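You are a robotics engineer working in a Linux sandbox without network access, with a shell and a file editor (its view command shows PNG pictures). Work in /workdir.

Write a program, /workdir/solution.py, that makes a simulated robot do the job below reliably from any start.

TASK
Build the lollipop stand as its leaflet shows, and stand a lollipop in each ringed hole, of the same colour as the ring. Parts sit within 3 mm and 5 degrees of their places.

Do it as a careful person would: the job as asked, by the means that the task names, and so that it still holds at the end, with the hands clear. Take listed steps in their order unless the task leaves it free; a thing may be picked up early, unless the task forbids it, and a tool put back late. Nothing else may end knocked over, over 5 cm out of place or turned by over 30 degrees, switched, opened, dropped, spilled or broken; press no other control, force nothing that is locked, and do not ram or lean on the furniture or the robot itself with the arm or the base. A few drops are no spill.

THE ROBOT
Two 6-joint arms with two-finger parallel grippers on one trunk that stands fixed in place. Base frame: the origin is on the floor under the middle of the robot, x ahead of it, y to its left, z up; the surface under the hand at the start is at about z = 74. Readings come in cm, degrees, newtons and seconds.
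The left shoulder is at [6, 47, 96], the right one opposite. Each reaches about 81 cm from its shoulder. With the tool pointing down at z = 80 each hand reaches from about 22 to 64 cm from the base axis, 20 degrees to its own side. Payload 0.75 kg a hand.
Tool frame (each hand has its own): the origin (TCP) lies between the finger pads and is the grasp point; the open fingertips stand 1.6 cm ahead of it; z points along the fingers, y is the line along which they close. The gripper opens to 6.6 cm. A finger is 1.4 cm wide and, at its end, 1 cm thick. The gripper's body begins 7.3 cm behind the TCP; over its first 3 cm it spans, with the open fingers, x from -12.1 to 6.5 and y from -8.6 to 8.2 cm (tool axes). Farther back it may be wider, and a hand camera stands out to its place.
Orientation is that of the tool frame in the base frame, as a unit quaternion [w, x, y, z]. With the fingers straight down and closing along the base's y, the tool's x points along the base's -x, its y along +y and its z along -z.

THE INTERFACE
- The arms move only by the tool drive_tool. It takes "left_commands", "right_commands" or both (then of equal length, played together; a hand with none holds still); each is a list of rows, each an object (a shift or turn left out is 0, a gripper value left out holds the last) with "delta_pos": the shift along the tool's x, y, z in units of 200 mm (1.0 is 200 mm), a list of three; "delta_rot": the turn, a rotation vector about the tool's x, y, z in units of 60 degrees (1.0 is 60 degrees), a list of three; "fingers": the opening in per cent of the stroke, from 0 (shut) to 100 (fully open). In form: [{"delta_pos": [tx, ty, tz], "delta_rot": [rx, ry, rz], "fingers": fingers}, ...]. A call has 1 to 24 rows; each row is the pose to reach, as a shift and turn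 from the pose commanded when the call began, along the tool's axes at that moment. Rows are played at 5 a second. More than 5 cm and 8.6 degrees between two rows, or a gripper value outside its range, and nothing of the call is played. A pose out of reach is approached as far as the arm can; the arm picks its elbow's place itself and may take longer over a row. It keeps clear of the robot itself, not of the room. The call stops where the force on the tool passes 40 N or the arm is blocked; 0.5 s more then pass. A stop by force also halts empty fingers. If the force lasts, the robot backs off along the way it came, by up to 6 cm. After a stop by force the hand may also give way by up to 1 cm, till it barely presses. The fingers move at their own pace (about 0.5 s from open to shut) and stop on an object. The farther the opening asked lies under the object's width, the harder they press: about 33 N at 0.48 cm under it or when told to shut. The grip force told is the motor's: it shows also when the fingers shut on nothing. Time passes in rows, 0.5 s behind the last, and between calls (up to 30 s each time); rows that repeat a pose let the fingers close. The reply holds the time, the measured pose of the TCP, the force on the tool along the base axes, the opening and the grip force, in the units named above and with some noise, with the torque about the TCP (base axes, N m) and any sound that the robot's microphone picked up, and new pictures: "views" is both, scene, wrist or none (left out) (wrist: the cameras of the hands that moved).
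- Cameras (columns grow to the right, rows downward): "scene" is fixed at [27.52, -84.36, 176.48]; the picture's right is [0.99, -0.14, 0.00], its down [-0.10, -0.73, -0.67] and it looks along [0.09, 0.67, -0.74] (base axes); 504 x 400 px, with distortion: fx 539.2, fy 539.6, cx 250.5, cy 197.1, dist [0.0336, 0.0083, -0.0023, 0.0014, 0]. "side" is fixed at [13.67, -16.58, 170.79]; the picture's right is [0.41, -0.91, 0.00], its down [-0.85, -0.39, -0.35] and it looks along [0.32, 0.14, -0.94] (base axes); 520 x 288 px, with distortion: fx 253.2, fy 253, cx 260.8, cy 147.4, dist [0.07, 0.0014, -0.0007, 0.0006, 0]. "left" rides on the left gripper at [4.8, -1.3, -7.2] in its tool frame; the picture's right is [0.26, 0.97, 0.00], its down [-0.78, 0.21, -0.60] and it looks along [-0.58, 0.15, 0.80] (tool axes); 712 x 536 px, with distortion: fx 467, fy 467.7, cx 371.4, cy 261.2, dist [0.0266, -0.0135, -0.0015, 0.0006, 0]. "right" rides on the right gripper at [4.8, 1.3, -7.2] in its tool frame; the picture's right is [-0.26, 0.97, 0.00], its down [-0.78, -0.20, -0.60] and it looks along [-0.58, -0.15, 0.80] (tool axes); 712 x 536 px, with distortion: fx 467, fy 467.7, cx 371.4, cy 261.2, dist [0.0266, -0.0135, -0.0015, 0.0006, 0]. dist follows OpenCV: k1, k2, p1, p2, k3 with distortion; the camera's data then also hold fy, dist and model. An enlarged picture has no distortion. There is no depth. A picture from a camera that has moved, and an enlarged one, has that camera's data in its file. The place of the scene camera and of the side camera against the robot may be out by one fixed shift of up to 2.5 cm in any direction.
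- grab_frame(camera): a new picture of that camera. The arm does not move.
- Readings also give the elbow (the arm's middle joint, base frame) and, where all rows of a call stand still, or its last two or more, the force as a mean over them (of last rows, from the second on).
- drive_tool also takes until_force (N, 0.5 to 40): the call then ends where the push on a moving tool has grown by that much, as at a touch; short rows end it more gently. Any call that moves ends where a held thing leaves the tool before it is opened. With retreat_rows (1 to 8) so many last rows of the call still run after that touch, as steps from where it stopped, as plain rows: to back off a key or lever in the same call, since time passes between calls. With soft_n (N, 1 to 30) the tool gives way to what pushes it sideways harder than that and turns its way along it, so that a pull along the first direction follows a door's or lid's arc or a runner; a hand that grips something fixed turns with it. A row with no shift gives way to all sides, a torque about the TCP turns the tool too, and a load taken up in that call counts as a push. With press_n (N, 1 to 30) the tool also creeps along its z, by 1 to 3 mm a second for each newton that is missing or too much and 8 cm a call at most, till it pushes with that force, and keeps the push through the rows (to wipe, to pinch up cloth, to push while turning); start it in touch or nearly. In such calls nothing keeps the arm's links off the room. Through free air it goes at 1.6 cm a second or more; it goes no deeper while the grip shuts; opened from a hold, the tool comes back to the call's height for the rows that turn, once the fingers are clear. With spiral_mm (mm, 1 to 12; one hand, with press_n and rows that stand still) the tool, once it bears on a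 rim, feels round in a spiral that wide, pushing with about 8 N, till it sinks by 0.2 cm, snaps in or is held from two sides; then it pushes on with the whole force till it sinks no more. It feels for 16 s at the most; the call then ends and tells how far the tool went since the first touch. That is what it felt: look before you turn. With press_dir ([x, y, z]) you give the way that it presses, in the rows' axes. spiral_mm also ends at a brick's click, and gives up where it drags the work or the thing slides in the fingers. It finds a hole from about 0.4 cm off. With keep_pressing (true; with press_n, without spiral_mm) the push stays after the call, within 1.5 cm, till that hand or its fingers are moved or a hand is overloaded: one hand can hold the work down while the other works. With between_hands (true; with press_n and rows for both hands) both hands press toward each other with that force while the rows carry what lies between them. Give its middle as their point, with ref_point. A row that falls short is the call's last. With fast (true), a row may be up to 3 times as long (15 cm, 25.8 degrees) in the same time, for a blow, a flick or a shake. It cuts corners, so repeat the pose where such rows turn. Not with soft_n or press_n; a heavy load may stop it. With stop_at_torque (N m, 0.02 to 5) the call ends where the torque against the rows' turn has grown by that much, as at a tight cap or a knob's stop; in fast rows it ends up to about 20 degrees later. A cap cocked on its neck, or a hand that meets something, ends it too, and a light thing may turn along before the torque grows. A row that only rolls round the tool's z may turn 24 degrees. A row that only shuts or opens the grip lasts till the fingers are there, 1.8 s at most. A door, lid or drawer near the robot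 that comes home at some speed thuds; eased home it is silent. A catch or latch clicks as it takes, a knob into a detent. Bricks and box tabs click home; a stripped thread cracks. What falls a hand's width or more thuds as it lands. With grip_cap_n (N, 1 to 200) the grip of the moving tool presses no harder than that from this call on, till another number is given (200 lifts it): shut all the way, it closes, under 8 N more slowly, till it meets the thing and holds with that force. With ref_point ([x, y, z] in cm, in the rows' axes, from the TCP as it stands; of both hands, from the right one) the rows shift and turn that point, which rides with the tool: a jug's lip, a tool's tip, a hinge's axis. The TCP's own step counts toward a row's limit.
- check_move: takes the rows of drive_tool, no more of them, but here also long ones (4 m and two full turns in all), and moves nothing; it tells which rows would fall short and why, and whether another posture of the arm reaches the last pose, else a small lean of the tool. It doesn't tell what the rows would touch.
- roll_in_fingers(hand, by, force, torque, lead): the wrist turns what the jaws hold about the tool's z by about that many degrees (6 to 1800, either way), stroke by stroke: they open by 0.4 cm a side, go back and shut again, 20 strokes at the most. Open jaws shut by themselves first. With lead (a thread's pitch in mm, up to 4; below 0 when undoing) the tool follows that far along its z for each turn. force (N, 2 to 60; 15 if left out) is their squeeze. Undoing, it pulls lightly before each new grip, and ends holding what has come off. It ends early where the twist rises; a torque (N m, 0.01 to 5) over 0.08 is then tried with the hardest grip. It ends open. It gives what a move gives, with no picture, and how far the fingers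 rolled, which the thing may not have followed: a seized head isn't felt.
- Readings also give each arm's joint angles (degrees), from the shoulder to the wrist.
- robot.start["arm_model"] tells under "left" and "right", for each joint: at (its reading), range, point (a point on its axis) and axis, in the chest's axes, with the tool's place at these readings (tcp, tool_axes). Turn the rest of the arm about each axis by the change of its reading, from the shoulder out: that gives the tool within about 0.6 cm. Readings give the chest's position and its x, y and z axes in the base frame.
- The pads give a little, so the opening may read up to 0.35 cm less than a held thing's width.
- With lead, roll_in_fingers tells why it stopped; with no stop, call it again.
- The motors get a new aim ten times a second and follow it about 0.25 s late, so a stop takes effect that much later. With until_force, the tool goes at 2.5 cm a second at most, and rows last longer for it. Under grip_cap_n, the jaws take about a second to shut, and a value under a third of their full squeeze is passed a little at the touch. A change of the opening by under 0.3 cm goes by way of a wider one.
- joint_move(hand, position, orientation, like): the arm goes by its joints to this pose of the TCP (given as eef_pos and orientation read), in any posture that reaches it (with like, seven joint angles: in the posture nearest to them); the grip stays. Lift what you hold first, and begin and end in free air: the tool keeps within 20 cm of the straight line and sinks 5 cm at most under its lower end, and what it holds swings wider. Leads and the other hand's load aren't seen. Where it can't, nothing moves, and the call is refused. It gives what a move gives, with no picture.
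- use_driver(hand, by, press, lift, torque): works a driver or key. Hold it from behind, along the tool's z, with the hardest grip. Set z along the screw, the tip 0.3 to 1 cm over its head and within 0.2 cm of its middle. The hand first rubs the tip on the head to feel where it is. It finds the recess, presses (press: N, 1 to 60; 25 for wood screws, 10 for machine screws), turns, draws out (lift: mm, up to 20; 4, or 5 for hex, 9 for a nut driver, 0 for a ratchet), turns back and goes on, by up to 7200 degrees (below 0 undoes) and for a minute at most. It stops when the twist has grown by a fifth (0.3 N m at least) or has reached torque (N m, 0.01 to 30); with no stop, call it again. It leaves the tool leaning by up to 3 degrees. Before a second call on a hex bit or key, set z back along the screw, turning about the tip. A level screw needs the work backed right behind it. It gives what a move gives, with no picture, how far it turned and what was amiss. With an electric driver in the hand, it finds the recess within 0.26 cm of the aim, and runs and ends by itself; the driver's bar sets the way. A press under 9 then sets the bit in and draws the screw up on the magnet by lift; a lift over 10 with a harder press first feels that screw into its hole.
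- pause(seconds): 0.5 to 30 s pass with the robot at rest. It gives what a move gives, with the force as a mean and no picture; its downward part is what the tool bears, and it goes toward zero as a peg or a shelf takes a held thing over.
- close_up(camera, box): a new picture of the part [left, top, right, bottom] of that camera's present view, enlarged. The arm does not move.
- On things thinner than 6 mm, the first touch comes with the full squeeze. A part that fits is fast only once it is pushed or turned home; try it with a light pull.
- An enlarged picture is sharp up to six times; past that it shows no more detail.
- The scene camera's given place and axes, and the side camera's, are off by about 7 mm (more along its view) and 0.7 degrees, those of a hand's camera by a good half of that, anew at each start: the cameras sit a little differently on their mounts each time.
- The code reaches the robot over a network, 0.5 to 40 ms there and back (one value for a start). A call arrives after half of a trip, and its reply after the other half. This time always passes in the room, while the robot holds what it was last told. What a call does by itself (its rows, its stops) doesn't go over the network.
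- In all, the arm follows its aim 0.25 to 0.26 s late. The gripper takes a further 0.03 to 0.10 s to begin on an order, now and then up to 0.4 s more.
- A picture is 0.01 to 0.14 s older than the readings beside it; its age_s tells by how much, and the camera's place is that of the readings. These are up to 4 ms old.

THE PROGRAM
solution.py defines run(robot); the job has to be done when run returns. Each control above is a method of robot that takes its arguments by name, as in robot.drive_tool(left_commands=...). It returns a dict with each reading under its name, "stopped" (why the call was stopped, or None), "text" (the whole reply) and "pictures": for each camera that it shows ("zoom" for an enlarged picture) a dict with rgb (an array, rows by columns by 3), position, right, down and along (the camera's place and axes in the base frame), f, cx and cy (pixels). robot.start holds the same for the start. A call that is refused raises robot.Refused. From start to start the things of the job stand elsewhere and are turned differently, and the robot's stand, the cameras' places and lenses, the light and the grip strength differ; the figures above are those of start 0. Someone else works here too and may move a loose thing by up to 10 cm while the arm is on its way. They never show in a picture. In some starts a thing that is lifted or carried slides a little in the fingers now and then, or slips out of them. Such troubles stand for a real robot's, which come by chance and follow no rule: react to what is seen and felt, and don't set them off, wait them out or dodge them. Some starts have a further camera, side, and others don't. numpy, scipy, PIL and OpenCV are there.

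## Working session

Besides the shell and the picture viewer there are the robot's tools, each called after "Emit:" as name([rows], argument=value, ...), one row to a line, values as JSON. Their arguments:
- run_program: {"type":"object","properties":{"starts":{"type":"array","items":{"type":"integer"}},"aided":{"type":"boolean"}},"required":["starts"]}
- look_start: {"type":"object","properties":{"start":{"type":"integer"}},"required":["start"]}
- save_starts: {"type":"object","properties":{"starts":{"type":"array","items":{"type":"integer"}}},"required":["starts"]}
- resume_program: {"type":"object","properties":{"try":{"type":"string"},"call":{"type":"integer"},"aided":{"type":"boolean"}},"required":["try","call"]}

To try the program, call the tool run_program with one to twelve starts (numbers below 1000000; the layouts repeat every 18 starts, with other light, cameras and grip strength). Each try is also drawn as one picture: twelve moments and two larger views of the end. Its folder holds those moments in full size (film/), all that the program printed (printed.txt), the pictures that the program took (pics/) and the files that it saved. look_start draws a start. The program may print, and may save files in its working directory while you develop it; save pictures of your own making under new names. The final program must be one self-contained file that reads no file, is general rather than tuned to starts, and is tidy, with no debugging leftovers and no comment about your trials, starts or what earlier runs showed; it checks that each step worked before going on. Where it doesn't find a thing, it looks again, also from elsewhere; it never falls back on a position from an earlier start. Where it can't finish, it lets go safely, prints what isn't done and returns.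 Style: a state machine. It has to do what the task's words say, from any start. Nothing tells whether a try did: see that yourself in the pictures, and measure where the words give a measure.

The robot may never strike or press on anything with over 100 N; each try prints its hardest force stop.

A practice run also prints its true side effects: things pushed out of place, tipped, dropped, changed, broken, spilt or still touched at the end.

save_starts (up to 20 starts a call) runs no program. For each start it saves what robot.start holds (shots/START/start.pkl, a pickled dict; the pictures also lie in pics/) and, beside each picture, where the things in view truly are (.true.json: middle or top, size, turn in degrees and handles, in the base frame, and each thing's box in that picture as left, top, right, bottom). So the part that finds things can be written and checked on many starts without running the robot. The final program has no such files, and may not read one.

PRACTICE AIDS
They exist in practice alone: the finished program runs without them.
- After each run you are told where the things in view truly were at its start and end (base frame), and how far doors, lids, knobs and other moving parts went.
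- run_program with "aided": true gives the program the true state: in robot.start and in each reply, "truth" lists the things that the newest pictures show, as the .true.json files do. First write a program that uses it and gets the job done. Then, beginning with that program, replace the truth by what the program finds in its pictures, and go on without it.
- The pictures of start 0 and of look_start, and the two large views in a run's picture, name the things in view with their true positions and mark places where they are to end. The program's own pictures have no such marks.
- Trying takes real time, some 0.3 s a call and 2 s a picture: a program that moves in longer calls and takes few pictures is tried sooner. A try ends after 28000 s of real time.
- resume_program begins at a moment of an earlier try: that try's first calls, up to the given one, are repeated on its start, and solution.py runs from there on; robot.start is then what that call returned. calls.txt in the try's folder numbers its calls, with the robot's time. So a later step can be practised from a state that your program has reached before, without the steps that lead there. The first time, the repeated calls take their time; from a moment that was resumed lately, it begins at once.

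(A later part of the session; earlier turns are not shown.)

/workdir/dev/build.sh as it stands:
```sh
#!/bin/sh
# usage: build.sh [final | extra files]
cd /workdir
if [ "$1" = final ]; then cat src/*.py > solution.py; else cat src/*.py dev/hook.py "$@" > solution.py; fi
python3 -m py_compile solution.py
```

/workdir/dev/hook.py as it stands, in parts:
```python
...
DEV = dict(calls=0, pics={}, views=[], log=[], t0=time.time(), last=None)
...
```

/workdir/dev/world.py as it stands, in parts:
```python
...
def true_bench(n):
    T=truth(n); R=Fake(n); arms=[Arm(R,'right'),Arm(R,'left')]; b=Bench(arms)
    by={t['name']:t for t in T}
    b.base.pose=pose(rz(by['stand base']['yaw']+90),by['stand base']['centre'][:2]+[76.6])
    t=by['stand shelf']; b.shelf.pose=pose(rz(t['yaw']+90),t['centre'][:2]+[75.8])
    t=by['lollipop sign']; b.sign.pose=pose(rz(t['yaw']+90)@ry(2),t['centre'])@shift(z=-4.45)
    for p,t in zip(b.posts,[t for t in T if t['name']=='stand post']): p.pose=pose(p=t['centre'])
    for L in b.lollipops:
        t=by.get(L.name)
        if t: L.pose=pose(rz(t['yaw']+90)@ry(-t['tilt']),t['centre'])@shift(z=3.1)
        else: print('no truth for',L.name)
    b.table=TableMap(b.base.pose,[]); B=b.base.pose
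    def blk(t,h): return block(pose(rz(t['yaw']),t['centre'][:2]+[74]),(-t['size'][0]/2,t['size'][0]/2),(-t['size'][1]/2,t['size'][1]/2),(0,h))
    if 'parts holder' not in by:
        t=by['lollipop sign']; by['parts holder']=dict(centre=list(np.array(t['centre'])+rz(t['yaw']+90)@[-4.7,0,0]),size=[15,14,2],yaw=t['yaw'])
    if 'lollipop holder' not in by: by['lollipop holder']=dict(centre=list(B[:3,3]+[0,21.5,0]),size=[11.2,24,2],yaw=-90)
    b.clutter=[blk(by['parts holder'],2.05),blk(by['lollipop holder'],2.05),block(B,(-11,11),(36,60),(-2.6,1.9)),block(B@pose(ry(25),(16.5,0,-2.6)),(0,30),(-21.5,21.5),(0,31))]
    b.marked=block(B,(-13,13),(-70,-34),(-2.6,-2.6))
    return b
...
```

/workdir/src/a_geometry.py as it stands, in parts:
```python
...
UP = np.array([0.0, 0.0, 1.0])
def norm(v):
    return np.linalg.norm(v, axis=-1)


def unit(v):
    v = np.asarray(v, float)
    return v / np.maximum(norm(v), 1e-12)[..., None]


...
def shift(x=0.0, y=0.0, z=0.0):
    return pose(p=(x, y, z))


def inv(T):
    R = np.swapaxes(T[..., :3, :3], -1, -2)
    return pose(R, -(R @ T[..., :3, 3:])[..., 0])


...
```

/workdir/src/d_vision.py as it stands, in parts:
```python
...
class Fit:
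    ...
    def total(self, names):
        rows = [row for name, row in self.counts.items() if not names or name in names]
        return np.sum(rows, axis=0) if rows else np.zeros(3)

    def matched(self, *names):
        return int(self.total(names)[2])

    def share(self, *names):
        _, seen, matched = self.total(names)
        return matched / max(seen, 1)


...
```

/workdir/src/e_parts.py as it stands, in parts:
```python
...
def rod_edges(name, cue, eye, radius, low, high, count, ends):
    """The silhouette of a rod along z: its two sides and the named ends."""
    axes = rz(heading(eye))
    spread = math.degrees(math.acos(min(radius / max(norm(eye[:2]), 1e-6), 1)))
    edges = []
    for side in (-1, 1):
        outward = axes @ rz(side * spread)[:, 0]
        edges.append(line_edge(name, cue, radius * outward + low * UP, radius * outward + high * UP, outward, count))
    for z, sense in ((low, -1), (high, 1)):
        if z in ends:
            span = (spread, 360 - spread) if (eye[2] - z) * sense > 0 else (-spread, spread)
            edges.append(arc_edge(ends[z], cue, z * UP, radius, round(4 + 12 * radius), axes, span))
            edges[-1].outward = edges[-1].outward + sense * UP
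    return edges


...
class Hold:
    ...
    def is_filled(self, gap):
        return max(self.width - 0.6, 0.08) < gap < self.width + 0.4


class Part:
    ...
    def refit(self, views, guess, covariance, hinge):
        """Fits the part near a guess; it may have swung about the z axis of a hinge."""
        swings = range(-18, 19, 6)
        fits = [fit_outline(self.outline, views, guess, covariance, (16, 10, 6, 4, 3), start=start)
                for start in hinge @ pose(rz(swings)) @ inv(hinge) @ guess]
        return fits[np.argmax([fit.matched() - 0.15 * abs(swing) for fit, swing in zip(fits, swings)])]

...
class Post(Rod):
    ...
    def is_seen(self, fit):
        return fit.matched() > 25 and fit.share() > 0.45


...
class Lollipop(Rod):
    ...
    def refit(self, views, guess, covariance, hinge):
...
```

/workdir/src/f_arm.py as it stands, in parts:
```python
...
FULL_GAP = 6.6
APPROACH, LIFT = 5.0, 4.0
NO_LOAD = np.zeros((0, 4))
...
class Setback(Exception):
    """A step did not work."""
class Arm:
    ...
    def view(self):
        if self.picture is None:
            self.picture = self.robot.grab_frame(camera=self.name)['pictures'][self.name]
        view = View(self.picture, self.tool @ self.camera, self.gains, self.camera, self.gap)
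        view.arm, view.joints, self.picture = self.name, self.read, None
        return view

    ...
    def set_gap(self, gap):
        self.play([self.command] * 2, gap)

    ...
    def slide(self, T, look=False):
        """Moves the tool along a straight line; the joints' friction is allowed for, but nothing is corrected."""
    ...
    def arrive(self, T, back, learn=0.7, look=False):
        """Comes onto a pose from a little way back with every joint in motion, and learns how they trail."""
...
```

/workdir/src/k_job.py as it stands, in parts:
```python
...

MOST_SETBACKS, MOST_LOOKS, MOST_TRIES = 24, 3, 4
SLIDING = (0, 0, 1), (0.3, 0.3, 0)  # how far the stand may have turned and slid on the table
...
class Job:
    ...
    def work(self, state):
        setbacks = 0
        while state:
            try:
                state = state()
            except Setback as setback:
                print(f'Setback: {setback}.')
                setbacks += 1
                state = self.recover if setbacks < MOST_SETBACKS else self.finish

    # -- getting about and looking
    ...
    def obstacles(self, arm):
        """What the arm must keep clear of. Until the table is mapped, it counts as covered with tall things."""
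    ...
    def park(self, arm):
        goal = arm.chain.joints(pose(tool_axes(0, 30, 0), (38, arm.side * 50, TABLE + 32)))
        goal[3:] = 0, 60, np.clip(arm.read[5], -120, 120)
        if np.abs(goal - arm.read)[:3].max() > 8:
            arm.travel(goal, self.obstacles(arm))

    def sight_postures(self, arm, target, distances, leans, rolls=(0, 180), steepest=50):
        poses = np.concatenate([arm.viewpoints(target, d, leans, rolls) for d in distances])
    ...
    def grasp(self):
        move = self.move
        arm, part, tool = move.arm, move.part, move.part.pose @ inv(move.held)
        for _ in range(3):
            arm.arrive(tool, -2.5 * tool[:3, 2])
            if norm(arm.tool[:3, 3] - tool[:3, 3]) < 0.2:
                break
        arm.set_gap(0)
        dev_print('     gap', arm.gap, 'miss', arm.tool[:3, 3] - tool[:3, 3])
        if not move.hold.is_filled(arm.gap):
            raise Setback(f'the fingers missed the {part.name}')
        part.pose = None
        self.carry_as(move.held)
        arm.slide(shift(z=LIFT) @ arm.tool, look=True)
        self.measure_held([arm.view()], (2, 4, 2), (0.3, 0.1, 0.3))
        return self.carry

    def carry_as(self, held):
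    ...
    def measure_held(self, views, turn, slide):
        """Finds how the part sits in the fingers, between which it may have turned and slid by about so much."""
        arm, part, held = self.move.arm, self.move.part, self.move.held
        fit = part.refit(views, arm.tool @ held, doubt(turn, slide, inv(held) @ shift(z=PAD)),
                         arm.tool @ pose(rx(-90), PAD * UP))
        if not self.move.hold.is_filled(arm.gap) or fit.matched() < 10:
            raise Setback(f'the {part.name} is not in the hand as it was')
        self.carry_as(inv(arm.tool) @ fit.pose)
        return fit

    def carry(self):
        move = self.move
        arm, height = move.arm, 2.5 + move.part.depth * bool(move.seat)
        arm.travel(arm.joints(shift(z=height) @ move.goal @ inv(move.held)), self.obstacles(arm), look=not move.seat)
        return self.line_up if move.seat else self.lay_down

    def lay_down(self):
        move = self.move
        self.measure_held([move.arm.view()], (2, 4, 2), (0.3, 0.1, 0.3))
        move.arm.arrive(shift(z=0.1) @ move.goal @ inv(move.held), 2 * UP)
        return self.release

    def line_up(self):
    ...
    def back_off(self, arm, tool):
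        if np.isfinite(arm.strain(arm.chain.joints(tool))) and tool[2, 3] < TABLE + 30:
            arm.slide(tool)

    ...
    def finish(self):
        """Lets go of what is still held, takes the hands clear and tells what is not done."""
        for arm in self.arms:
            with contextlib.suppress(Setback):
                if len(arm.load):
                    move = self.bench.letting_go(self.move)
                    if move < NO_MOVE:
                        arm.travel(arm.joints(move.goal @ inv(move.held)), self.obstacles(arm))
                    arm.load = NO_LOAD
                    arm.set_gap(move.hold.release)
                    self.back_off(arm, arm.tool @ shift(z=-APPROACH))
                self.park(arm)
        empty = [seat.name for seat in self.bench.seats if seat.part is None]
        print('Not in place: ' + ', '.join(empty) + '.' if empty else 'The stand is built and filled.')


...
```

View /workdir/v/m.png

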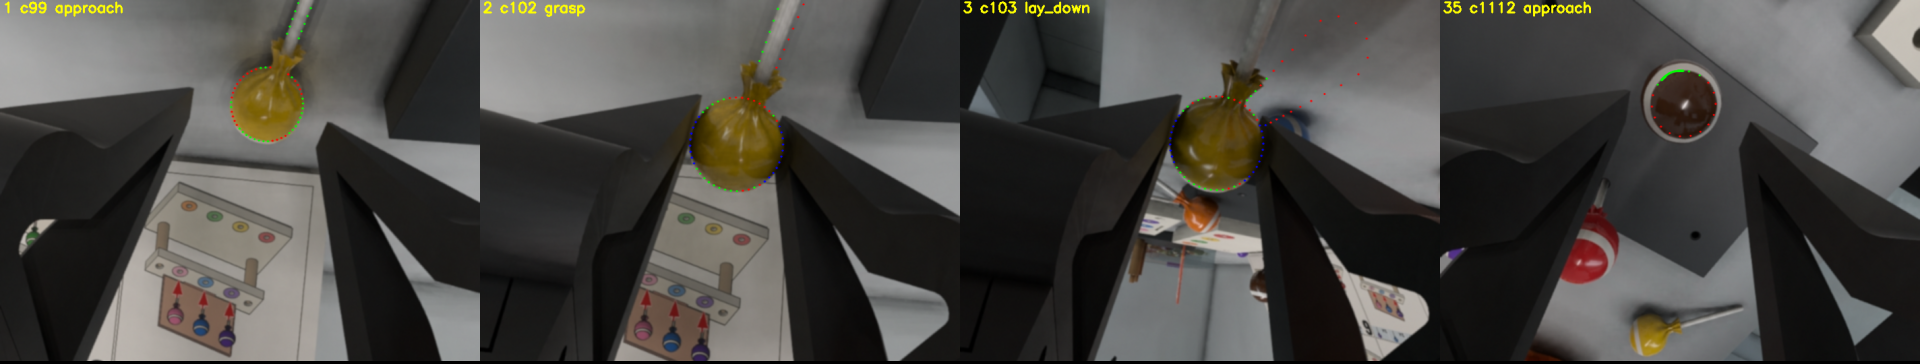

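```bash
cd /workdir; python3 - <<'E'
def sub(p,*pairs):
    s=open(p).read()
    for a,b in pairs:
        assert s.count(a)==1,(p,a,s.count(a))
        s=s.replace(a,b)
    open(p,'w').write(s)
open('dev/sub.py','w').write('''def sub(p,*pairs):
    p='/workdir/'+p; s=open(p).read()
    for a,b in pairs:
        assert s.count(a)==1,(p,a,s.count(a))
        s=s.replace(a,b)
    open(p,'w').write(s)
''')
sub('src/e_parts.py',
("""    edges = []
    for side in (-1, 1):
        outward = axes""","""    edges, count = [], math.ceil(count * min(1.3 * norm(unit(eye)[:2]), 1))
    for side in (-1, 1):
        outward = axes"""),
("return fit.matched() > 25 and fit.share() > 0.45","return fit.matched() > 20 and fit.share() > 0.45"))
sub('src/k_job.py',
("MOST_SETBACKS, MOST_LOOKS, MOST_TRIES = 24, 3, 4","MOST_SETBACKS, MOST_LOOKS, MOST_TRIES = 10, 3, 4"),
("""        setbacks = 0
        while state:
            try:
                state = state()
            except Setback as setback:
                print(f'Setback: {setback}.')
                setbacks += 1
                state = self.recover if setbacks < MOST_SETBACKS else self.finish
""","""        \"\"\"Runs the states. It gives up after too many setbacks in a row without a further seat filled.\"\"\"
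        setbacks, most_filled = 0, 0
        while state:
            try:
                state = state()
            except Setback as setback:
                print(f'Setback: {setback}.')
                filled = sum(seat.part is not None for seat in self.bench.seats)
                setbacks, most_filled = 1 if filled > most_filled else setbacks + 1, max(filled, most_filled)
                state = self.recover if setbacks < MOST_SETBACKS else self.finish
"""),
("""        arm.slide(shift(z=LIFT) @ arm.tool, look=True)
        self.measure_held([arm.view()], (2, 4, 2), (0.3, 0.1, 0.3))
        return self.carry
""","""        arm.slide(shift(z=LIFT) @ arm.tool, look=bool(move.seat))
        self.check_grip()
        if move.seat:
            self.measure_held([arm.view()], (2, 4, 2), (0.3, 0.1, 0.3))
        return self.carry

    def check_grip(self):
        if not self.move.hold.is_filled(self.move.arm.gap):
            raise Setback(f'the {self.move.part.name} has slipped out of the fingers')
"""),
("""        fit = part.refit(views, arm.tool @ held, doubt""","""        self.check_grip()
        fit = part.refit(views, arm.tool @ held, doubt"""),
("if not self.move.hold.is_filled(arm.gap) or fit.matched() < 10:","if fit.matched() < 0.25 * fit.total(())[1] - 3:"),
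("""self.obstacles(arm), look=not move.seat)
""","""self.obstacles(arm))
        self.check_grip()
"""),
("""        self.measure_held([move.arm.view()], (2, 4, 2), (0.3, 0.1, 0.3))
        move.arm.arrive(shift(z=0.1) @ move.goal @ inv(move.held), 2 * UP)
""","""        move.arm.arrive(shift(z=0.1) @ move.goal @ inv(move.held), 2 * UP)
        self.check_grip()
"""),
("""                    arm.load = NO_LOAD
                    arm.set_gap(move.hold.release)
                    self.back_off(arm, arm.tool @ shift(z=-APPROACH))
                self.park(arm)
""","""                    arm.load = NO_LOAD
                if self.move and self.move.arm is arm:
                    arm.set_gap(min(arm.gap + 1.1, FULL_GAP))
                    self.back_off(arm, arm.tool @ shift(z=-APPROACH))
                self.park(arm)
"""))
E
sed -i 's/(-11,11),(36,60)/(-11.5,11.5),(38.5,60)/' dev/world.py
cat > dev/stop_survey.py <<'E'
DEV['stop'] = lambda job, name: name in ('choose', 'recover')
E
cat >> dev/hook.py <<'E'
def dev_print(*a):
    if a[0].strip() != '?': print(*a)
E
dev/build.sh dev/stop_survey.py; (for i in 1 2 3 4 5 6; do sleep 45; top -bn1 | head -14 | tail -12; done > /tmp/top.txt 2>&1 &) 
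```

```text
(no output)
```

Emit:
run_program(starts=[18,20,23,24,25,27,29,30,31])

```text
start 18: the program ran to its end; ended at 101 s after 33 calls; force stops 0; side effects: none; picture: runs/019_start18/film.png
truly, at the start (base frame, cm): stand post middle [49.1, -21.3, 79.5], turned -83.0 degrees; stand post middle [49.9, -28.3, 79.5], turned -83.0 degrees; stand shelf middle [37.3, -27.2, 74.9], turned -76.0 degrees; lollipop sign middle [58.7, -23.7, 80.7], turned -83.0 degrees; purple lollipop middle [50.0, 28.0, 74.9], turned -96.0 degrees; blue lollipop middle [36.4, 24.6, 74.9], turned -91.0 degrees; pink lollipop middle [66.7, 29.2, 74.9], turned -139.0 degrees; red lollipop middle [37.8, 27.6, 74.9], turned 121.0 degrees; yellow lollipop middle [66.0, 21.8, 74.9], turned -108.0 degrees; green lollipop middle [54.9, 34.6, 74.9], turned -76.0 degrees; orange lollipop middle [31.9, 11.4, 74.9], turned 176.0 degrees; brown lollipop middle [43.4, 14.7, 78.8], turned -129.0 degrees; stand base middle [46.8, -3.5, 75.3], turned -90.0 degrees; lollipop holder middle [46.8, 18.0, 75.0], turned -90.0 degrees; folded orange t-shirt middle [47.0, 44.5, 77.1], turned -89.0 degrees; parts holder middle [54.0, -24.3, 75.0], turned -83.0 degrees
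truly, at the end (base frame, cm): stand post middle [49.1, -21.3, 79.5], turned -83.0 degrees; stand post middle [49.9, -28.3, 79.5], turned -83.0 degrees; stand shelf middle [37.3, -27.2, 74.9], turned -76.0 degrees; lollipop sign middle [58.7, -23.7, 80.7], turned -83.0 degrees; purple lollipop middle [50.0, 28.0, 74.9], turned -96.0 degrees; blue lollipop middle [36.4, 24.6, 74.9], turned -91.0 degrees; pink lollipop middle [66.7, 29.2, 74.9], turned -139.0 degrees; red lollipop middle [37.8, 27.6, 74.9], turned 121.0 degrees; yellow lollipop middle [66.0, 21.8, 74.9], turned -108.0 degrees; green lollipop middle [54.9, 34.6, 74.9], turned -76.0 degrees; orange lollipop middle [31.9, 11.4, 74.9], turned 176.0 degrees; green toffee middle [37.1, -53.1, 75.2], turned 77.0 degrees; purple toffee middle [37.0, -48.0, 75.2], turned 172.0 degrees; green toffee middle [38.5, -58.1, 75.2], turned -106.0 degrees; green toffee middle [44.5, -48.7, 75.2], turned -96.0 degrees; purple toffee middle [44.9, -53.9, 75.2], turned 134.0 degrees
[0 0s] find_base 
[0 0s] calibrate_arms 
right [0.3  0.51 0.36 0.29 0.24 0.17 0.26 0.27] [ 0.    0.25  0.09  0.23 -0.93  0.62 -0.12 -0.52 -0.   -0.   -0.   -0.04 -0.36  0.22  0.01 -0.08  0.36 -0.44] [47.1  -3.43 76.63] 0.12461137989054408
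left [0.3  0.5  0.36 0.29 0.24 0.17 0.25 0.27 0.3  0.5  0.21 0.62 0.51 0.27 0.5  0.82] [-1.11 -0.57  0.28  2.47 -2.74  1.99  0.21  0.09 -0.   -0.02 -0.06 -0.1  -0.12 -0.27  0.04 -0.28 -0.27 -0.23] [47.35 -3.59 76.66] -0.19556358245020714
[33 101s] find_parts 
    shelf [ 37.8 -27.3  75.8]; sign [ 59.  -23.9  76.4]; post [ 50.3 -28.4  79.6]; post [ 49.6 -21.5  79.6]; pink [65.6 31.2 75.3]; blue [34.2 24.6 75.4]; purple [47.8 28.2 75.4]; orange [32.7 14.3 75.3]; green [58.7 33.9 75.4]; yellow [64.  22.6 75.4]; red [41.  29.1 75.4]; brown [43.9 14.6 81.9]
[33 101s] choose 
real 185 s, cpu 28 s

start 20: the program ran to its end; ended at 97 s after 32 calls; force stops 0; side effects: none; picture: runs/019_start20/film.png
truly, at the start (base frame, cm): stand post middle [48.7, -29.6, 79.5], turned -94.0 degrees; stand post middle [48.1, -36.5, 79.5], turned -94.0 degrees; stand shelf middle [34.3, -15.3, 74.9], turned 89.0 degrees; lollipop sign middle [57.6, -33.8, 80.7], turned -94.0 degrees; purple lollipop middle [28.7, 18.9, 74.7], turned 70.0 degrees; blue lollipop middle [46.6, 23.1, 74.9], turned -115.0 degrees; pink lollipop middle [60.7, 13.5, 74.9], turned 175.0 degrees; red lollipop middle [65.6, 23.5, 74.9], turned 12.0 degrees; yellow lollipop middle [33.5, 24.5, 74.9], turned 87.0 degrees; green lollipop middle [59.5, -2.8, 74.9], turned -148.0 degrees; orange lollipop middle [30.8, 5.9, 74.9], turned 178.0 degrees; stand base middle [46.8, -8.5, 75.3], turned -90.0 degrees; brown lollipop middle [43.4, 9.7, 78.8], turned -129.0 degrees; lollipop holder middle [46.8, 13.0, 75.0], turned -90.0 degrees; parts holder middle [52.9, -33.4, 75.0], turned -94.0 degrees; folded orange t-shirt middle [47.0, 39.5, 77.1], turned -89.0 degrees
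truly, at the end (base frame, cm): stand post middle [48.7, -29.6, 79.5], turned -94.0 degrees; stand post middle [48.1, -36.5, 79.5], turned -94.0 degrees; stand shelf middle [34.3, -15.3, 74.9], turned 89.0 degrees; lollipop sign middle [57.6, -33.8, 80.7], turned -94.0 degrees; purple lollipop middle [28.7, 18.9, 74.7], turned 70.0 degrees; blue lollipop middle [46.6, 23.1, 74.9], turned -115.0 degrees; pink lollipop middle [60.7, 13.5, 74.9], turned 175.0 degrees; red lollipop middle [65.6, 23.5, 74.9], turned 12.0 degrees; yellow lollipop middle [33.5, 24.5, 74.9], turned 87.0 degrees; green lollipop middle [59.5, -2.8, 74.9], turned -148.0 degrees; orange lollipop middle [30.8, 5.9, 74.9], turned 178.0 degrees; purple toffee middle [37.0, -53.0, 75.2], turned 172.0 degrees; green toffee middle [38.5, -47.5, 75.2], turned -89.0 degrees; green toffee middle [37.1, -58.1, 75.2], turned 77.0 degrees; green toffee middle [44.5, -53.7, 75.2], turned -96.0 degrees; brown lollipop middle [43.4, 9.7, 78.8], turned -129.0 degrees
[0 0s] find_base 
[0 0s] calibrate_arms 
right [0.25 0.29 0.31 0.37 0.35 0.4  0.26 0.26] [-0.    0.03 -0.3   0.01 -1.92 -1.49 -0.14 -0.32  0.    0.    0.   -0.16 -0.16 -0.28 -0.03 -0.08  0.08  0.15] [47.74 -8.52 76.69] 0.11938366362344542
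left [0.25 0.29 0.31 0.36 0.34 0.41 0.27 0.26 0.28 0.76 0.59 0.48 0.7  0.26 0.36 0.33] [ 1.86 -0.05  0.11 -3.3   1.43 -2.52 -0.13 -0.23  0.    0.03  0.11  0.03  0.07  0.11 -0.04 -0.21 -0.11 -0.12] [47.25 -8.13 76.68] 0.8177025138012156
[32 97s] find_parts 
    shelf [ 34.8 -15.1  75.9]; sign [ 58.2 -33.2  76.4]; post [ 49.4 -29.2  79.6]; post [ 48.9 -36.2  79.6]; pink [61.1 17.  75.5]; blue [43.9 24.7 75.4]; purple [31.5 18.  75.3]; orange [31.1  8.9 75.3]; green [58.4  0.3 75.4]; yellow [36.4 24.6 75.4]; red [66.2 21.3 75.4]; brown [43.5 10.  81.9]
[32 97s] choose 
real 173 s, cpu 29 s

start 23: the program ran to its end; ended at 86 s after 31 calls; force stops 0; side effects: none; picture: runs/019_start23/film.png
truly, at the start (base frame, cm): stand post middle [38.3, -19.1, 79.5], turned -95.0 degrees; stand post middle [37.6, -26.1, 79.5], turned -95.0 degrees; stand shelf middle [35.0, 1.1, 74.9], turned -99.0 degrees; lollipop sign middle [47.1, -23.5, 80.7], turned -95.0 degrees; purple lollipop middle [50.8, 16.2, 74.9], turned 81.0 degrees; blue lollipop middle [30.7, 31.0, 74.9], turned -133.0 degrees; pink lollipop middle [53.9, 30.9, 74.9], turned -106.0 degrees; red lollipop middle [63.8, 30.6, 74.9], turned 79.0 degrees; yellow lollipop middle [59.7, 8.2, 74.9], turned -172.0 degrees; green lollipop middle [57.4, -0.8, 74.9], turned -146.0 degrees; orange lollipop middle [42.8, 32.1, 74.9], turned -126.0 degrees; brown lollipop middle [43.4, 19.7, 78.8], turned -129.0 degrees; lollipop holder middle [46.8, 23.0, 75.0], turned -90.0 degrees; stand base middle [46.8, 1.5, 75.3], turned -90.0 degrees; parts holder middle [42.4, -23.1, 75.0], turned -95.0 degrees; folded orange t-shirt middle [47.0, 49.5, 77.1], turned -89.0 degrees
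truly, at the end (base frame, cm): stand post middle [38.3, -19.1, 79.5], turned -95.0 degrees; stand post middle [37.6, -26.1, 79.5], turned -95.0 degrees; stand shelf middle [35.0, 1.1, 74.9], turned -99.0 degrees; lollipop sign middle [47.1, -23.5, 80.7], turned -95.0 degrees; purple lollipop middle [50.8, 16.2, 74.9], turned 81.0 degrees; blue lollipop middle [30.7, 31.0, 74.9], turned -133.0 degrees; pink lollipop middle [53.9, 30.9, 74.9], turned -106.0 degrees; red lollipop middle [63.8, 30.6, 74.9], turned 79.0 degrees; yellow lollipop middle [59.7, 8.2, 74.9], turned -172.0 degrees; green lollipop middle [57.4, -0.8, 74.9], turned -146.0 degrees; orange lollipop middle [42.8, 32.1, 74.9], turned -126.0 degrees; green toffee middle [38.5, -53.1, 75.2], turned -106.0 degrees; green toffee middle [37.1, -48.1, 75.2], turned 77.0 degrees; purple toffee middle [36.5, -57.7, 75.2], turned 168.0 degrees; purple toffee middle [37.0, -43.0, 75.2], turned 172.0 degrees; purple toffee middle [44.9, -48.9, 75.2], turned 134.0 degrees
[0 0s] find_base 
[0 0s] calibrate_arms 
right [0.4  0.39 0.29 0.79 0.46 0.35 0.35 0.49] [ 0.    0.41 -0.08 -1.69 -0.84 -2.65 -0.32 -0.66 -0.    0.   -0.   -0.08 -0.03  0.1  -0.05 -0.14 -0.28  0.34] [47.65  1.03 76.64] -0.439941791184387
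left [0.41 0.4  0.28 0.79 0.46 0.35 0.35 0.48 0.28 0.24 0.51 0.55 0.42 0.16 0.59 0.39] [-1.29  0.06 -0.22  4.   -0.77  5.98  0.2  -0.09 -0.   -0.01 -0.17 -0.03  0.14 -0.02  0.11 -0.25 -0.46 -0.11] [47.17  1.62 76.65] 0.10808598779797317
[31 86s] find_parts 
    shelf [35.4  1.2 75.8]; sign [ 47.3 -23.4  76.2]; post [ 38.6 -19.1  79.5]; post [ 38.  -26.1  79.5]; pink [51.4 31.9 75.4]; blue [28.8 33.1 75.4]; purple [54.1 15.9 75.4]; orange [40.8 34.  75.4]; green [56.2  1.8 75.4]; yellow [59.6 11.3 75.4]; red [67.  30.3 75.4]; brown [43.7 19.9 81.8]
[31 86s] choose 
real 138 s, cpu 27 s

start 24: the program ran to its end; ended at 86 s after 32 calls; force stops 0; side effects: none; picture: runs/019_start24/film.png
truly, at the start (base frame, cm): stand post middle [37.5, -21.8, 79.5], turned -68.0 degrees; stand post middle [40.1, -28.3, 79.5], turned -68.0 degrees; stand shelf middle [36.1, 2.7, 74.9], turned -94.0 degrees; lollipop sign middle [47.4, -21.6, 80.7], turned -68.0 degrees; purple lollipop middle [55.0, 32.7, 74.9], turned 165.0 degrees; blue lollipop middle [36.2, 34.6, 74.9], turned -96.0 degrees; pink lollipop middle [60.1, 14.7, 75.3], turned -57.0 degrees; red lollipop middle [57.9, 0.8, 74.9], turned 97.0 degrees; yellow lollipop middle [46.3, 33.2, 74.9], turned 58.0 degrees; green lollipop middle [65.7, 31.7, 74.9], turned -125.0 degrees; orange lollipop middle [30.6, 28.1, 74.9], turned -32.0 degrees; brown lollipop middle [43.4, 19.7, 78.8], turned -129.0 degrees; lollipop holder middle [46.8, 23.0, 75.0], turned -90.0 degrees; folded orange t-shirt middle [47.0, 49.5, 77.1], turned -89.0 degrees; folded orange t-shirt middle [47.3, 49.9, 75.0], turned -91.0 degrees; stand base middle [46.8, 1.5, 75.3], turned -90.0 degrees
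truly, at the end (base frame, cm): stand post middle [37.5, -21.8, 79.5], turned -68.0 degrees; stand post middle [40.1, -28.3, 79.5], turned -68.0 degrees; stand shelf middle [36.1, 2.7, 74.9], turned -94.0 degrees; lollipop sign middle [47.4, -21.6, 80.7], turned -68.0 degrees; purple lollipop middle [55.0, 32.7, 74.9], turned 165.0 degrees; blue lollipop middle [36.2, 34.6, 74.9], turned -96.0 degrees; pink lollipop middle [60.1, 14.7, 75.3], turned -57.0 degrees; red lollipop middle [57.9, 0.8, 74.9], turned 97.0 degrees; yellow lollipop middle [46.3, 33.2, 74.9], turned 58.0 degrees; green lollipop middle [65.7, 31.7, 74.9], turned -125.0 degrees; orange lollipop middle [30.6, 28.1, 74.9], turned -32.0 degrees; brown lollipop middle [43.4, 19.7, 78.8], turned -129.0 degrees; lollipop holder middle [46.8, 23.0, 75.0], turned -90.0 degrees; green toffee middle [38.5, -53.1, 75.2], turned -106.0 degrees; green toffee middle [37.1, -48.1, 75.2], turned 77.0 degrees; purple toffee middle [36.5, -57.7, 75.2], turned 168.0 degrees
[0 0s] find_base 
[0 0s] calibrate_arms 
right [0.48 0.57 0.25 0.53 0.31 0.65 0.37 0.44] [-0.    0.36 -0.9   0.43 -0.42 -3.01 -0.17 -0.18  0.   -0.    0.   -0.08 -0.32  0.46 -0.05 -0.29 -0.39  0.46] [47.34  1.69 76.64] 0.11798189962350662
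left [0.48 0.57 0.26 0.53 0.32 0.65 0.38 0.44 0.46 0.46 0.78 0.54 0.31 0.59 0.57 0.74] [-0.12  0.32 -0.14 -0.55 -3.26 -0.06  0.01 -0.35 -0.   -0.01  0.12  0.01  0.3   0.1  -0.   -0.37  0.01  0.89] [47.73  1.23 76.64] -0.31704298054910507
[32 86s] find_parts 
    shelf [37.   2.4 75.8]; sign [ 48.1 -22.1  76.4]; post [ 40.9 -28.6  79.6]; post [ 38.4 -22.   79.5]; pink [58.7 12.8 75.4]; blue [34.5 34.7 75.3]; purple [57.3 35.2 75.4]; orange [30.1 25.4 75.3]; green [64.4 33.1 75.4]; yellow [50.  31.5 75.4]; red [61.8  0.9 75.4]; brown [44.4 19.5 81.8]
[32 86s] choose 
real 181 s, cpu 29 s

start 25: the program ran to its end; ended at 98 s after 33 calls; force stops 0; side effects: none; picture: runs/019_start25/film.png
truly, at the start (base frame, cm): stand post middle [48.4, -19.7, 79.5], turned -95.0 degrees; stand post middle [47.8, -26.7, 79.5], turned -95.0 degrees; stand shelf middle [33.9, -14.3, 74.9], turned 107.0 degrees; lollipop sign middle [57.3, -24.0, 80.7], turned -95.0 degrees; purple lollipop middle [67.4, 34.2, 74.9], turned 94.0 degrees; blue lollipop middle [32.8, 33.9, 74.9], turned -38.0 degrees; pink lollipop middle [33.8, 9.8, 74.9], turned -63.0 degrees; red lollipop middle [32.6, 22.4, 74.9], turned -152.0 degrees; yellow lollipop middle [43.3, 34.2, 74.9], turned 94.0 degrees; green lollipop middle [59.5, -8.5, 74.9], turned -142.0 degrees; orange lollipop middle [60.8, 32.5, 74.9], turned -70.0 degrees; brown lollipop middle [43.4, 19.7, 78.8], turned -129.0 degrees; green toffee middle [37.3, -64.0, 75.2], turned 99.0 degrees; purple toffee middle [36.5, -57.7, 75.2], turned 168.0 degrees; purple toffee middle [45.3, -62.7, 75.2], turned -83.0 degrees; green toffee middle [45.6, -57.4, 75.2], turned -87.0 degrees
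truly, at the end (base frame, cm): stand post middle [48.4, -19.7, 79.5], turned -95.0 degrees; stand post middle [47.8, -26.7, 79.5], turned -95.0 degrees; stand shelf middle [33.9, -14.3, 74.9], turned 107.0 degrees; lollipop sign middle [57.3, -24.0, 80.7], turned -95.0 degrees; purple lollipop middle [67.4, 34.2, 74.9], turned 94.0 degrees; blue lollipop middle [32.8, 33.9, 74.9], turned -38.0 degrees; pink lollipop middle [33.8, 9.8, 74.9], turned -63.0 degrees; red lollipop middle [32.6, 22.4, 74.9], turned -152.0 degrees; yellow lollipop middle [43.3, 34.2, 74.9], turned 94.0 degrees; green lollipop middle [59.5, -8.5, 74.9], turned -142.0 degrees; orange lollipop middle [60.8, 32.5, 74.9], turned -70.0 degrees; brown lollipop middle [43.4, 19.7, 78.8], turned -129.0 degrees; lollipop holder middle [46.8, 23.0, 75.0], turned -90.0 degrees; green toffee middle [38.5, -53.1, 75.2], turned -106.0 degrees; green toffee middle [37.1, -48.1, 75.2], turned 77.0 degrees; purple toffee middle [36.5, -57.7, 75.2], turned 168.0 degrees
[0 0s] find_base 
[3 11s] calibrate_arms 
right [0.39 0.53 0.43 0.27 0.56 0.31 0.42 0.54] [-0.    0.04 -0.13  2.95  0.96 -1.78 -0.05 -0.45  0.   -0.   -0.   -0.16 -0.36 -0.06 -0.03  0.08 -0.47  0.62] [45.86  2.33 76.69] 0.9640722594866534
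left [0.39 0.53 0.42 0.27 0.56 0.31 0.42 0.55 0.5  0.49 0.86 0.54 0.63 0.65 0.26 0.68] [-1.12  0.12 -0.14  3.78  1.08  2.63  0.39 -0.21 -0.   -0.02 -0.04  0.03 -0.33  0.02  0.05 -0.33  0.02  0.33] [46.56  1.81 76.68] 0.15843510536073263
[33 98s] find_parts 
    shelf [ 33.7 -14.   75.9]; sign [ 57.  -23.7  76.3]; post [ 47.6 -26.4  79.7]; post [ 48.2 -19.4  79.6]; pink [30.9  8.7 75.4]; blue [30.6 31.9 75.4]; purple [64.6 33.1 75.4]; orange [57.8 31.9 75.4]; green [57.5 -5.9 75.4]; yellow [46.  34.7 75.4]; red [30.9 25.3 75.4]; brown [43.  20.1 81.9]
[33 98s] choose 
real 193 s, cpu 34 s

start 27: the program ran to its end; ended at 96 s after 33 calls; force stops 0; side effects: none; picture: runs/019_start27/film.png
truly, at the start (base frame, cm): stand post middle [30.0, -20.0, 79.5], turned -99.0 degrees; stand post middle [28.9, -26.9, 79.5], turned -99.0 degrees; stand shelf middle [30.4, -3.3, 74.9], turned -93.0 degrees; lollipop sign middle [38.6, -24.9, 80.7], turned -99.0 degrees; purple lollipop middle [55.2, 16.6, 74.9], turned 169.0 degrees; blue lollipop middle [30.9, 15.8, 74.9], turned 88.0 degrees; pink lollipop middle [53.6, 6.5, 74.9], turned -20.0 degrees; red lollipop middle [53.2, -3.2, 74.9], turned -130.0 degrees; yellow lollipop middle [59.4, 33.1, 74.9], turned 67.0 degrees; green lollipop middle [51.2, 10.2, 74.9], turned 154.0 degrees; orange lollipop middle [39.5, 36.4, 74.9], turned -91.0 degrees; brown lollipop middle [38.4, 19.7, 78.8], turned -129.0 degrees; lollipop holder middle [41.8, 23.0, 75.0], turned -90.0 degrees; folded orange t-shirt middle [42.0, 49.5, 77.1], turned -89.0 degrees; folded orange t-shirt middle [42.3, 49.9, 75.0], turned -91.0 degrees; stand base middle [41.8, 1.5, 75.3], turned -90.0 degrees
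truly, at the end (base frame, cm): stand post middle [30.0, -20.0, 79.5], turned -99.0 degrees; stand post middle [28.9, -26.9, 79.5], turned -99.0 degrees; stand shelf middle [30.4, -3.3, 74.9], turned -93.0 degrees; lollipop sign middle [38.6, -24.9, 80.7], turned -99.0 degrees; purple lollipop middle [55.2, 16.6, 74.9], turned 169.0 degrees; blue lollipop middle [30.9, 15.8, 74.9], turned 88.0 degrees; pink lollipop middle [53.6, 6.5, 74.9], turned -20.0 degrees; red lollipop middle [53.2, -3.2, 74.9], turned -130.0 degrees; yellow lollipop middle [59.4, 33.1, 74.9], turned 67.0 degrees; green lollipop middle [51.2, 10.2, 74.9], turned 154.0 degrees; orange lollipop middle [39.5, 36.4, 74.9], turned -91.0 degrees; green toffee middle [33.5, -53.1, 75.2], turned -106.0 degrees; purple toffee middle [39.9, -48.9, 75.2], turned 134.0 degrees; green toffee middle [32.1, -48.1, 75.2], turned 77.0 degrees; green toffee middle [41.8, -53.8, 75.2], turned 93.0 degrees; low sweet bin middle [40.8, -51.0, 76.5], turned -90.0 degrees
[0 0s] find_base 
[0 0s] calibrate_arms 
right [0.37 0.35 0.49 1.   0.49 0.41 0.34 0.62] [ 0.   -0.19  0.32  0.36 -2.85  1.95 -0.09 -0.22 -0.   -0.   -0.   -0.06  0.58  0.16  0.03  0.42 -0.    0.08] [42.62  1.63 76.63] 0.05933315204035359
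left [0.37 0.35 0.48 1.   0.49 0.41 0.34 0.62 0.82 0.48 2.   0.53 0.46 0.5  0.44 0.45] [ 0.13 -0.01  0.4   1.67 -0.4   1.4   0.14 -0.52  0.    0.   -0.09 -0.05  0.14 -0.09  0.02 -0.19  0.08  0.76] [42.37  1.91 76.65] 0.3319866234556478
[33 96s] find_parts 
    shelf [31.  -2.9 75.9]; sign [ 39.2 -24.5  76.4]; post [ 29.7 -26.5  79.6]; post [ 30.7 -19.6  79.5]; pink [53.2  4.3 75.4]; blue [34.3 16.1 75.3]; purple [56.2 20.  75.4]; orange [42.7 36.4 75.3]; green [53.  13.3 75.4]; yellow [62.5 32.5 75.4]; red [51.5 -0.8 75.4]; brown [38.7 20.1 81.9]
[33 96s] choose 
real 199 s, cpu 31 s

start 29: the program ran to its end; ended at 92 s after 30 calls; force stops 0; side effects: none; picture: runs/019_start29/film.png
truly, at the start (base frame, cm): stand post middle [47.8, -25.3, 79.5], turned -92.0 degrees; stand post middle [47.6, -32.3, 79.5], turned -92.0 degrees; stand shelf middle [35.4, -14.2, 74.9], turned -92.0 degrees; lollipop sign middle [57.0, -29.0, 80.7], turned -92.0 degrees; purple lollipop middle [45.2, 28.1, 74.9], turned -78.0 degrees; blue lollipop middle [68.9, 21.0, 74.9], turned 73.0 degrees; pink lollipop middle [33.2, 9.0, 74.9], turned -178.0 degrees; red lollipop middle [58.2, -12.2, 74.9], turned -47.0 degrees; yellow lollipop middle [36.5, 21.3, 74.9], turned 72.0 degrees; green lollipop middle [31.7, 23.5, 74.9], turned -110.0 degrees; orange lollipop middle [58.0, -5.2, 74.9], turned 103.0 degrees; brown lollipop middle [43.4, 9.7, 78.8], turned -129.0 degrees; lollipop holder middle [46.8, 13.0, 75.0], turned -90.0 degrees; folded orange t-shirt middle [47.0, 39.5, 77.1], turned -89.0 degrees; folded orange t-shirt middle [47.3, 40.0, 75.0], turned -91.0 degrees; stand base middle [46.8, -8.5, 75.3], turned -90.0 degrees
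truly, at the end (base frame, cm): stand post middle [47.8, -25.3, 79.5], turned -92.0 degrees; stand post middle [47.6, -32.3, 79.5], turned -92.0 degrees; stand shelf middle [35.4, -14.2, 74.9], turned -92.0 degrees; lollipop sign middle [57.0, -29.0, 80.7], turned -92.0 degrees; purple lollipop middle [45.2, 28.1, 74.9], turned -78.0 degrees; blue lollipop middle [68.9, 21.0, 74.9], turned 73.0 degrees; pink lollipop middle [33.2, 9.0, 74.9], turned -178.0 degrees; red lollipop middle [58.2, -12.2, 74.9], turned -47.0 degrees; yellow lollipop middle [36.5, 21.3, 74.9], turned 72.0 degrees; green lollipop middle [31.7, 23.5, 74.9], turned -110.0 degrees; orange lollipop middle [58.0, -5.2, 74.9], turned 103.0 degrees; purple toffee middle [37.0, -53.0, 75.2], turned 172.0 degrees; green toffee middle [38.5, -47.5, 75.2], turned -89.0 degrees; green toffee middle [37.1, -58.1, 75.2], turned 77.0 degrees; green toffee middle [44.5, -53.7, 75.2], turned -96.0 degrees; purple toffee middle [46.4, -49.0, 75.2], turned -11.0 degrees
[0 0s] find_base 
[0 0s] calibrate_arms 
right [0.25 0.38 0.52 0.4  0.64 0.58 0.54 0.3 ] [ 0.   -0.53 -0.4   0.88  2.22  0.22  0.01  0.32 -0.   -0.    0.   -0.22  0.09 -0.3   0.    0.39 -0.3   0.23] [46.19 -8.21 76.72] 0.20039923764554662
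left [0.25 0.38 0.52 0.4  0.64 0.58 0.54 0.29 0.36 0.22 0.45 0.3  0.3  0.49 0.18 0.19] [-0.33 -0.13  0.12  0.06  0.1  -3.01  0.11 -0.2  -0.   -0.01  0.09  0.06  0.1  -0.19 -0.05 -0.14 -0.07  0.38] [46.5  -8.62 76.7 ] -0.22734254844340201
[30 92s] find_parts 
    shelf [ 35.  -14.3  75.8]; sign [ 56.5 -29.2  76.3]; post [ 47.3 -32.5  79.6]; post [ 47.5 -25.4  79.6]; pink [32.9 12.  75.4]; blue [71.6 19.9 75.4]; purple [47.9 27.4 75.4]; orange [60.6 -4.8 75.5]; green [28.7 24.6 75.4]; yellow [39.1 20.3 75.4]; red [ 55.8 -14.5  75.4]; brown [43.1  9.7 81.9]
[30 92s] choose 
real 182 s, cpu 28 s

start 30: the program ran to its end; ended at 87 s after 31 calls; force stops 0; side effects: none; picture: runs/019_start30/film.png
truly, at the start (base frame, cm): stand post middle [41.1, -16.9, 79.5], turned -123.0 degrees; stand post middle [37.3, -22.8, 79.5], turned -123.0 degrees; stand shelf middle [31.6, 0.0, 74.9], turned -94.0 degrees; lollipop sign middle [47.0, -24.8, 80.7], turned -123.0 degrees; purple lollipop middle [31.5, 21.5, 74.9], turned -142.0 degrees; blue lollipop middle [57.0, 33.0, 74.9], turned -50.0 degrees; pink lollipop middle [34.6, 31.4, 74.9], turned -77.0 degrees; red lollipop middle [42.4, 33.1, 74.9], turned 72.0 degrees; yellow lollipop middle [69.1, 29.3, 74.9], turned 118.0 degrees; green lollipop middle [57.7, -1.5, 74.9], turned -142.0 degrees; orange lollipop middle [31.0, 15.4, 74.9], turned -138.0 degrees; stand base middle [46.8, 1.5, 75.3], turned -90.0 degrees; brown lollipop middle [43.4, 19.7, 78.8], turned -129.0 degrees; folded orange t-shirt middle [47.0, 49.5, 77.1], turned -89.0 degrees; folded orange t-shirt middle [47.3, 49.9, 75.0], turned -91.0 degrees; parts holder middle [43.0, -22.3, 75.0], turned -123.0 degrees
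truly, at the end (base frame, cm): stand post middle [41.1, -16.9, 79.5], turned -123.0 degrees; stand post middle [37.3, -22.8, 79.5], turned -123.0 degrees; stand shelf middle [31.6, 0.0, 74.9], turned -94.0 degrees; lollipop sign middle [47.0, -24.8, 80.7], turned -123.0 degrees; purple lollipop middle [31.5, 21.5, 74.9], turned -142.0 degrees; blue lollipop middle [57.0, 33.0, 74.9], turned -50.0 degrees; pink lollipop middle [34.6, 31.4, 74.9], turned -77.0 degrees; red lollipop middle [42.4, 33.1, 74.9], turned 72.0 degrees; yellow lollipop middle [69.1, 29.3, 74.9], turned 118.0 degrees; green lollipop middle [57.7, -1.5, 74.9], turned -142.0 degrees; orange lollipop middle [31.0, 15.4, 74.9], turned -138.0 degrees; green toffee middle [38.5, -53.1, 75.2], turned -106.0 degrees; green toffee middle [37.1, -48.1, 75.2], turned 77.0 degrees; purple toffee middle [36.5, -57.7, 75.2], turned 168.0 degrees; purple toffee middle [37.0, -43.0, 75.2], turned 172.0 degrees; purple toffee middle [44.9, -48.9, 75.2], turned 134.0 degrees
[0 0s] find_base 
[0 0s] calibrate_arms 
right [0.35 0.75 0.21 0.62 0.49 0.35 0.61 0.67] [ 0.   -0.28 -0.09  0.51 -2.21  2.26  0.03  0.08 -0.    0.   -0.   -0.09 -0.37  0.01  0.04 -0.3   0.08  0.14] [47.44  1.65 76.65] 0.24877348531129795
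left [0.35 0.75 0.21 0.62 0.48 0.35 0.62 0.68 0.28 0.49 0.44 0.35 0.33 0.66 0.34 0.6 ] [ 0.63  0.28  0.32 -0.38 -0.14  0.41 -0.05 -0.66  0.    0.01  0.01 -0.04 -0.1  -0.02  0.01 -1.    0.6   1.29] [47.17  1.86 76.67] 0.5613522127759452
[31 87s] find_parts 
    shelf [32.   0.1 75.9]; sign [ 47.5 -24.4  76.4]; post [ 37.9 -22.5  79.7]; post [ 41.6 -16.6  79.6]; pink [31.9 30.9 75.4]; blue [54.9 31.5 75.4]; purple [29.9 24.  75.4]; orange [29.3 17.8 75.4]; green [56.3  1.3 75.4]; yellow [71.9 31.3 75.5]; red [45.3 32.5 75.4]; brown [43.5 20.  81.9]
[31 87s] choose 
real 177 s, cpu 28 s

start 31: the program ran to its end; ended at 90 s after 32 calls; force stops 0; side effects: none; picture: runs/019_start31/film.png
truly, at the start (base frame, cm): stand post middle [33.6, -30.5, 79.5], turned -70.0 degrees; stand post middle [36.0, -37.1, 79.5], turned -70.0 degrees; stand shelf middle [35.3, -4.7, 74.9], turned -94.0 degrees; lollipop sign middle [43.5, -30.7, 80.7], turned -70.0 degrees; purple lollipop middle [60.1, 7.2, 75.3], turned -59.0 degrees; blue lollipop middle [36.5, 23.0, 74.9], turned 81.0 degrees; pink lollipop middle [30.9, 13.4, 74.9], turned -12.0 degrees; red lollipop middle [46.6, 24.4, 74.9], turned -19.0 degrees; yellow lollipop middle [64.4, 17.5, 74.9], turned 104.0 degrees; green lollipop middle [63.5, 26.8, 74.9], turned 164.0 degrees; orange lollipop middle [30.6, 24.2, 74.9], turned 40.0 degrees; brown lollipop middle [43.4, 9.7, 78.8], turned -129.0 degrees; stand base middle [46.8, -8.5, 75.3], turned -90.0 degrees; lollipop holder middle [46.8, 13.0, 75.0], turned -90.0 degrees; parts holder middle [39.1, -32.3, 75.0], turned -70.0 degrees; folded orange t-shirt middle [47.0, 39.5, 77.1], turned -89.0 degrees
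truly, at the end (base frame, cm): stand post middle [33.6, -30.5, 79.5], turned -70.0 degrees; stand post middle [36.0, -37.1, 79.5], turned -70.0 degrees; stand shelf middle [35.3, -4.7, 74.9], turned -94.0 degrees; lollipop sign middle [43.5, -30.7, 80.7], turned -70.0 degrees; purple lollipop middle [60.1, 7.2, 75.3], turned -59.0 degrees; blue lollipop middle [36.5, 23.0, 74.9], turned 81.0 degrees; pink lollipop middle [30.9, 13.4, 74.9], turned -12.0 degrees; red lollipop middle [46.6, 24.4, 74.9], turned -19.0 degrees; yellow lollipop middle [64.4, 17.5, 74.9], turned 104.0 degrees; green lollipop middle [63.5, 26.8, 74.9], turned 164.0 degrees; orange lollipop middle [30.6, 24.2, 74.9], turned 40.0 degrees; brown lollipop middle [43.4, 9.7, 78.8], turned -129.0 degrees; purple toffee middle [37.0, -53.0, 75.2], turned 172.0 degrees; lollipop holder middle [46.8, 13.0, 75.0], turned -90.0 degrees; green toffee middle [38.5, -47.5, 75.2], turned -89.0 degrees; green toffee middle [37.1, -58.1, 75.2], turned 77.0 degrees
[0 0s] find_base 
[0 0s] calibrate_arms 
right [0.62 0.51 1.24 0.44 0.54 0.67 0.51 1.26] [ 0.    0.    0.11 -3.65 -3.01 -0.09 -0.37 -0.5   0.    0.   -0.   -0.11 -0.11 -0.4  -0.    0.15 -0.14  0.03] [48.5  -9.62 76.66] -0.9028660513775026
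left [0.62 0.51 1.24 0.44 0.55 0.66 0.51 1.25 0.47 0.35 0.34 0.38 0.36 0.65 0.28 0.59] [ 1.76 -0.21  0.24 -3.59 -0.03 -0.83  0.07 -0.35  0.    0.04 -0.08 -0.06 -0.15 -0.24 -0.01  0.51  0.42 -0.06] [47.48 -8.45 76.68] 0.5741639793095206
[32 90s] find_parts 
    shelf [35.9 -4.8 75.8]; sign [ 44.2 -30.8  76.3]; post [ 34.5 -30.6  79.5]; post [ 36.9 -37.2  79.5]; pink [30.7 10.4 75.4]; blue [39.7 22.6 75.3]; purple [58.1  5.9 75.4]; orange [32.8 21.9 75.3]; green [64.7 30.  75.4]; yellow [67.8 18.5 75.4]; red [46.  21.8 75.4]; brown [43.7  9.8 81.8]
[32 90s] choose 
real 167 s, cpu 28 s
```

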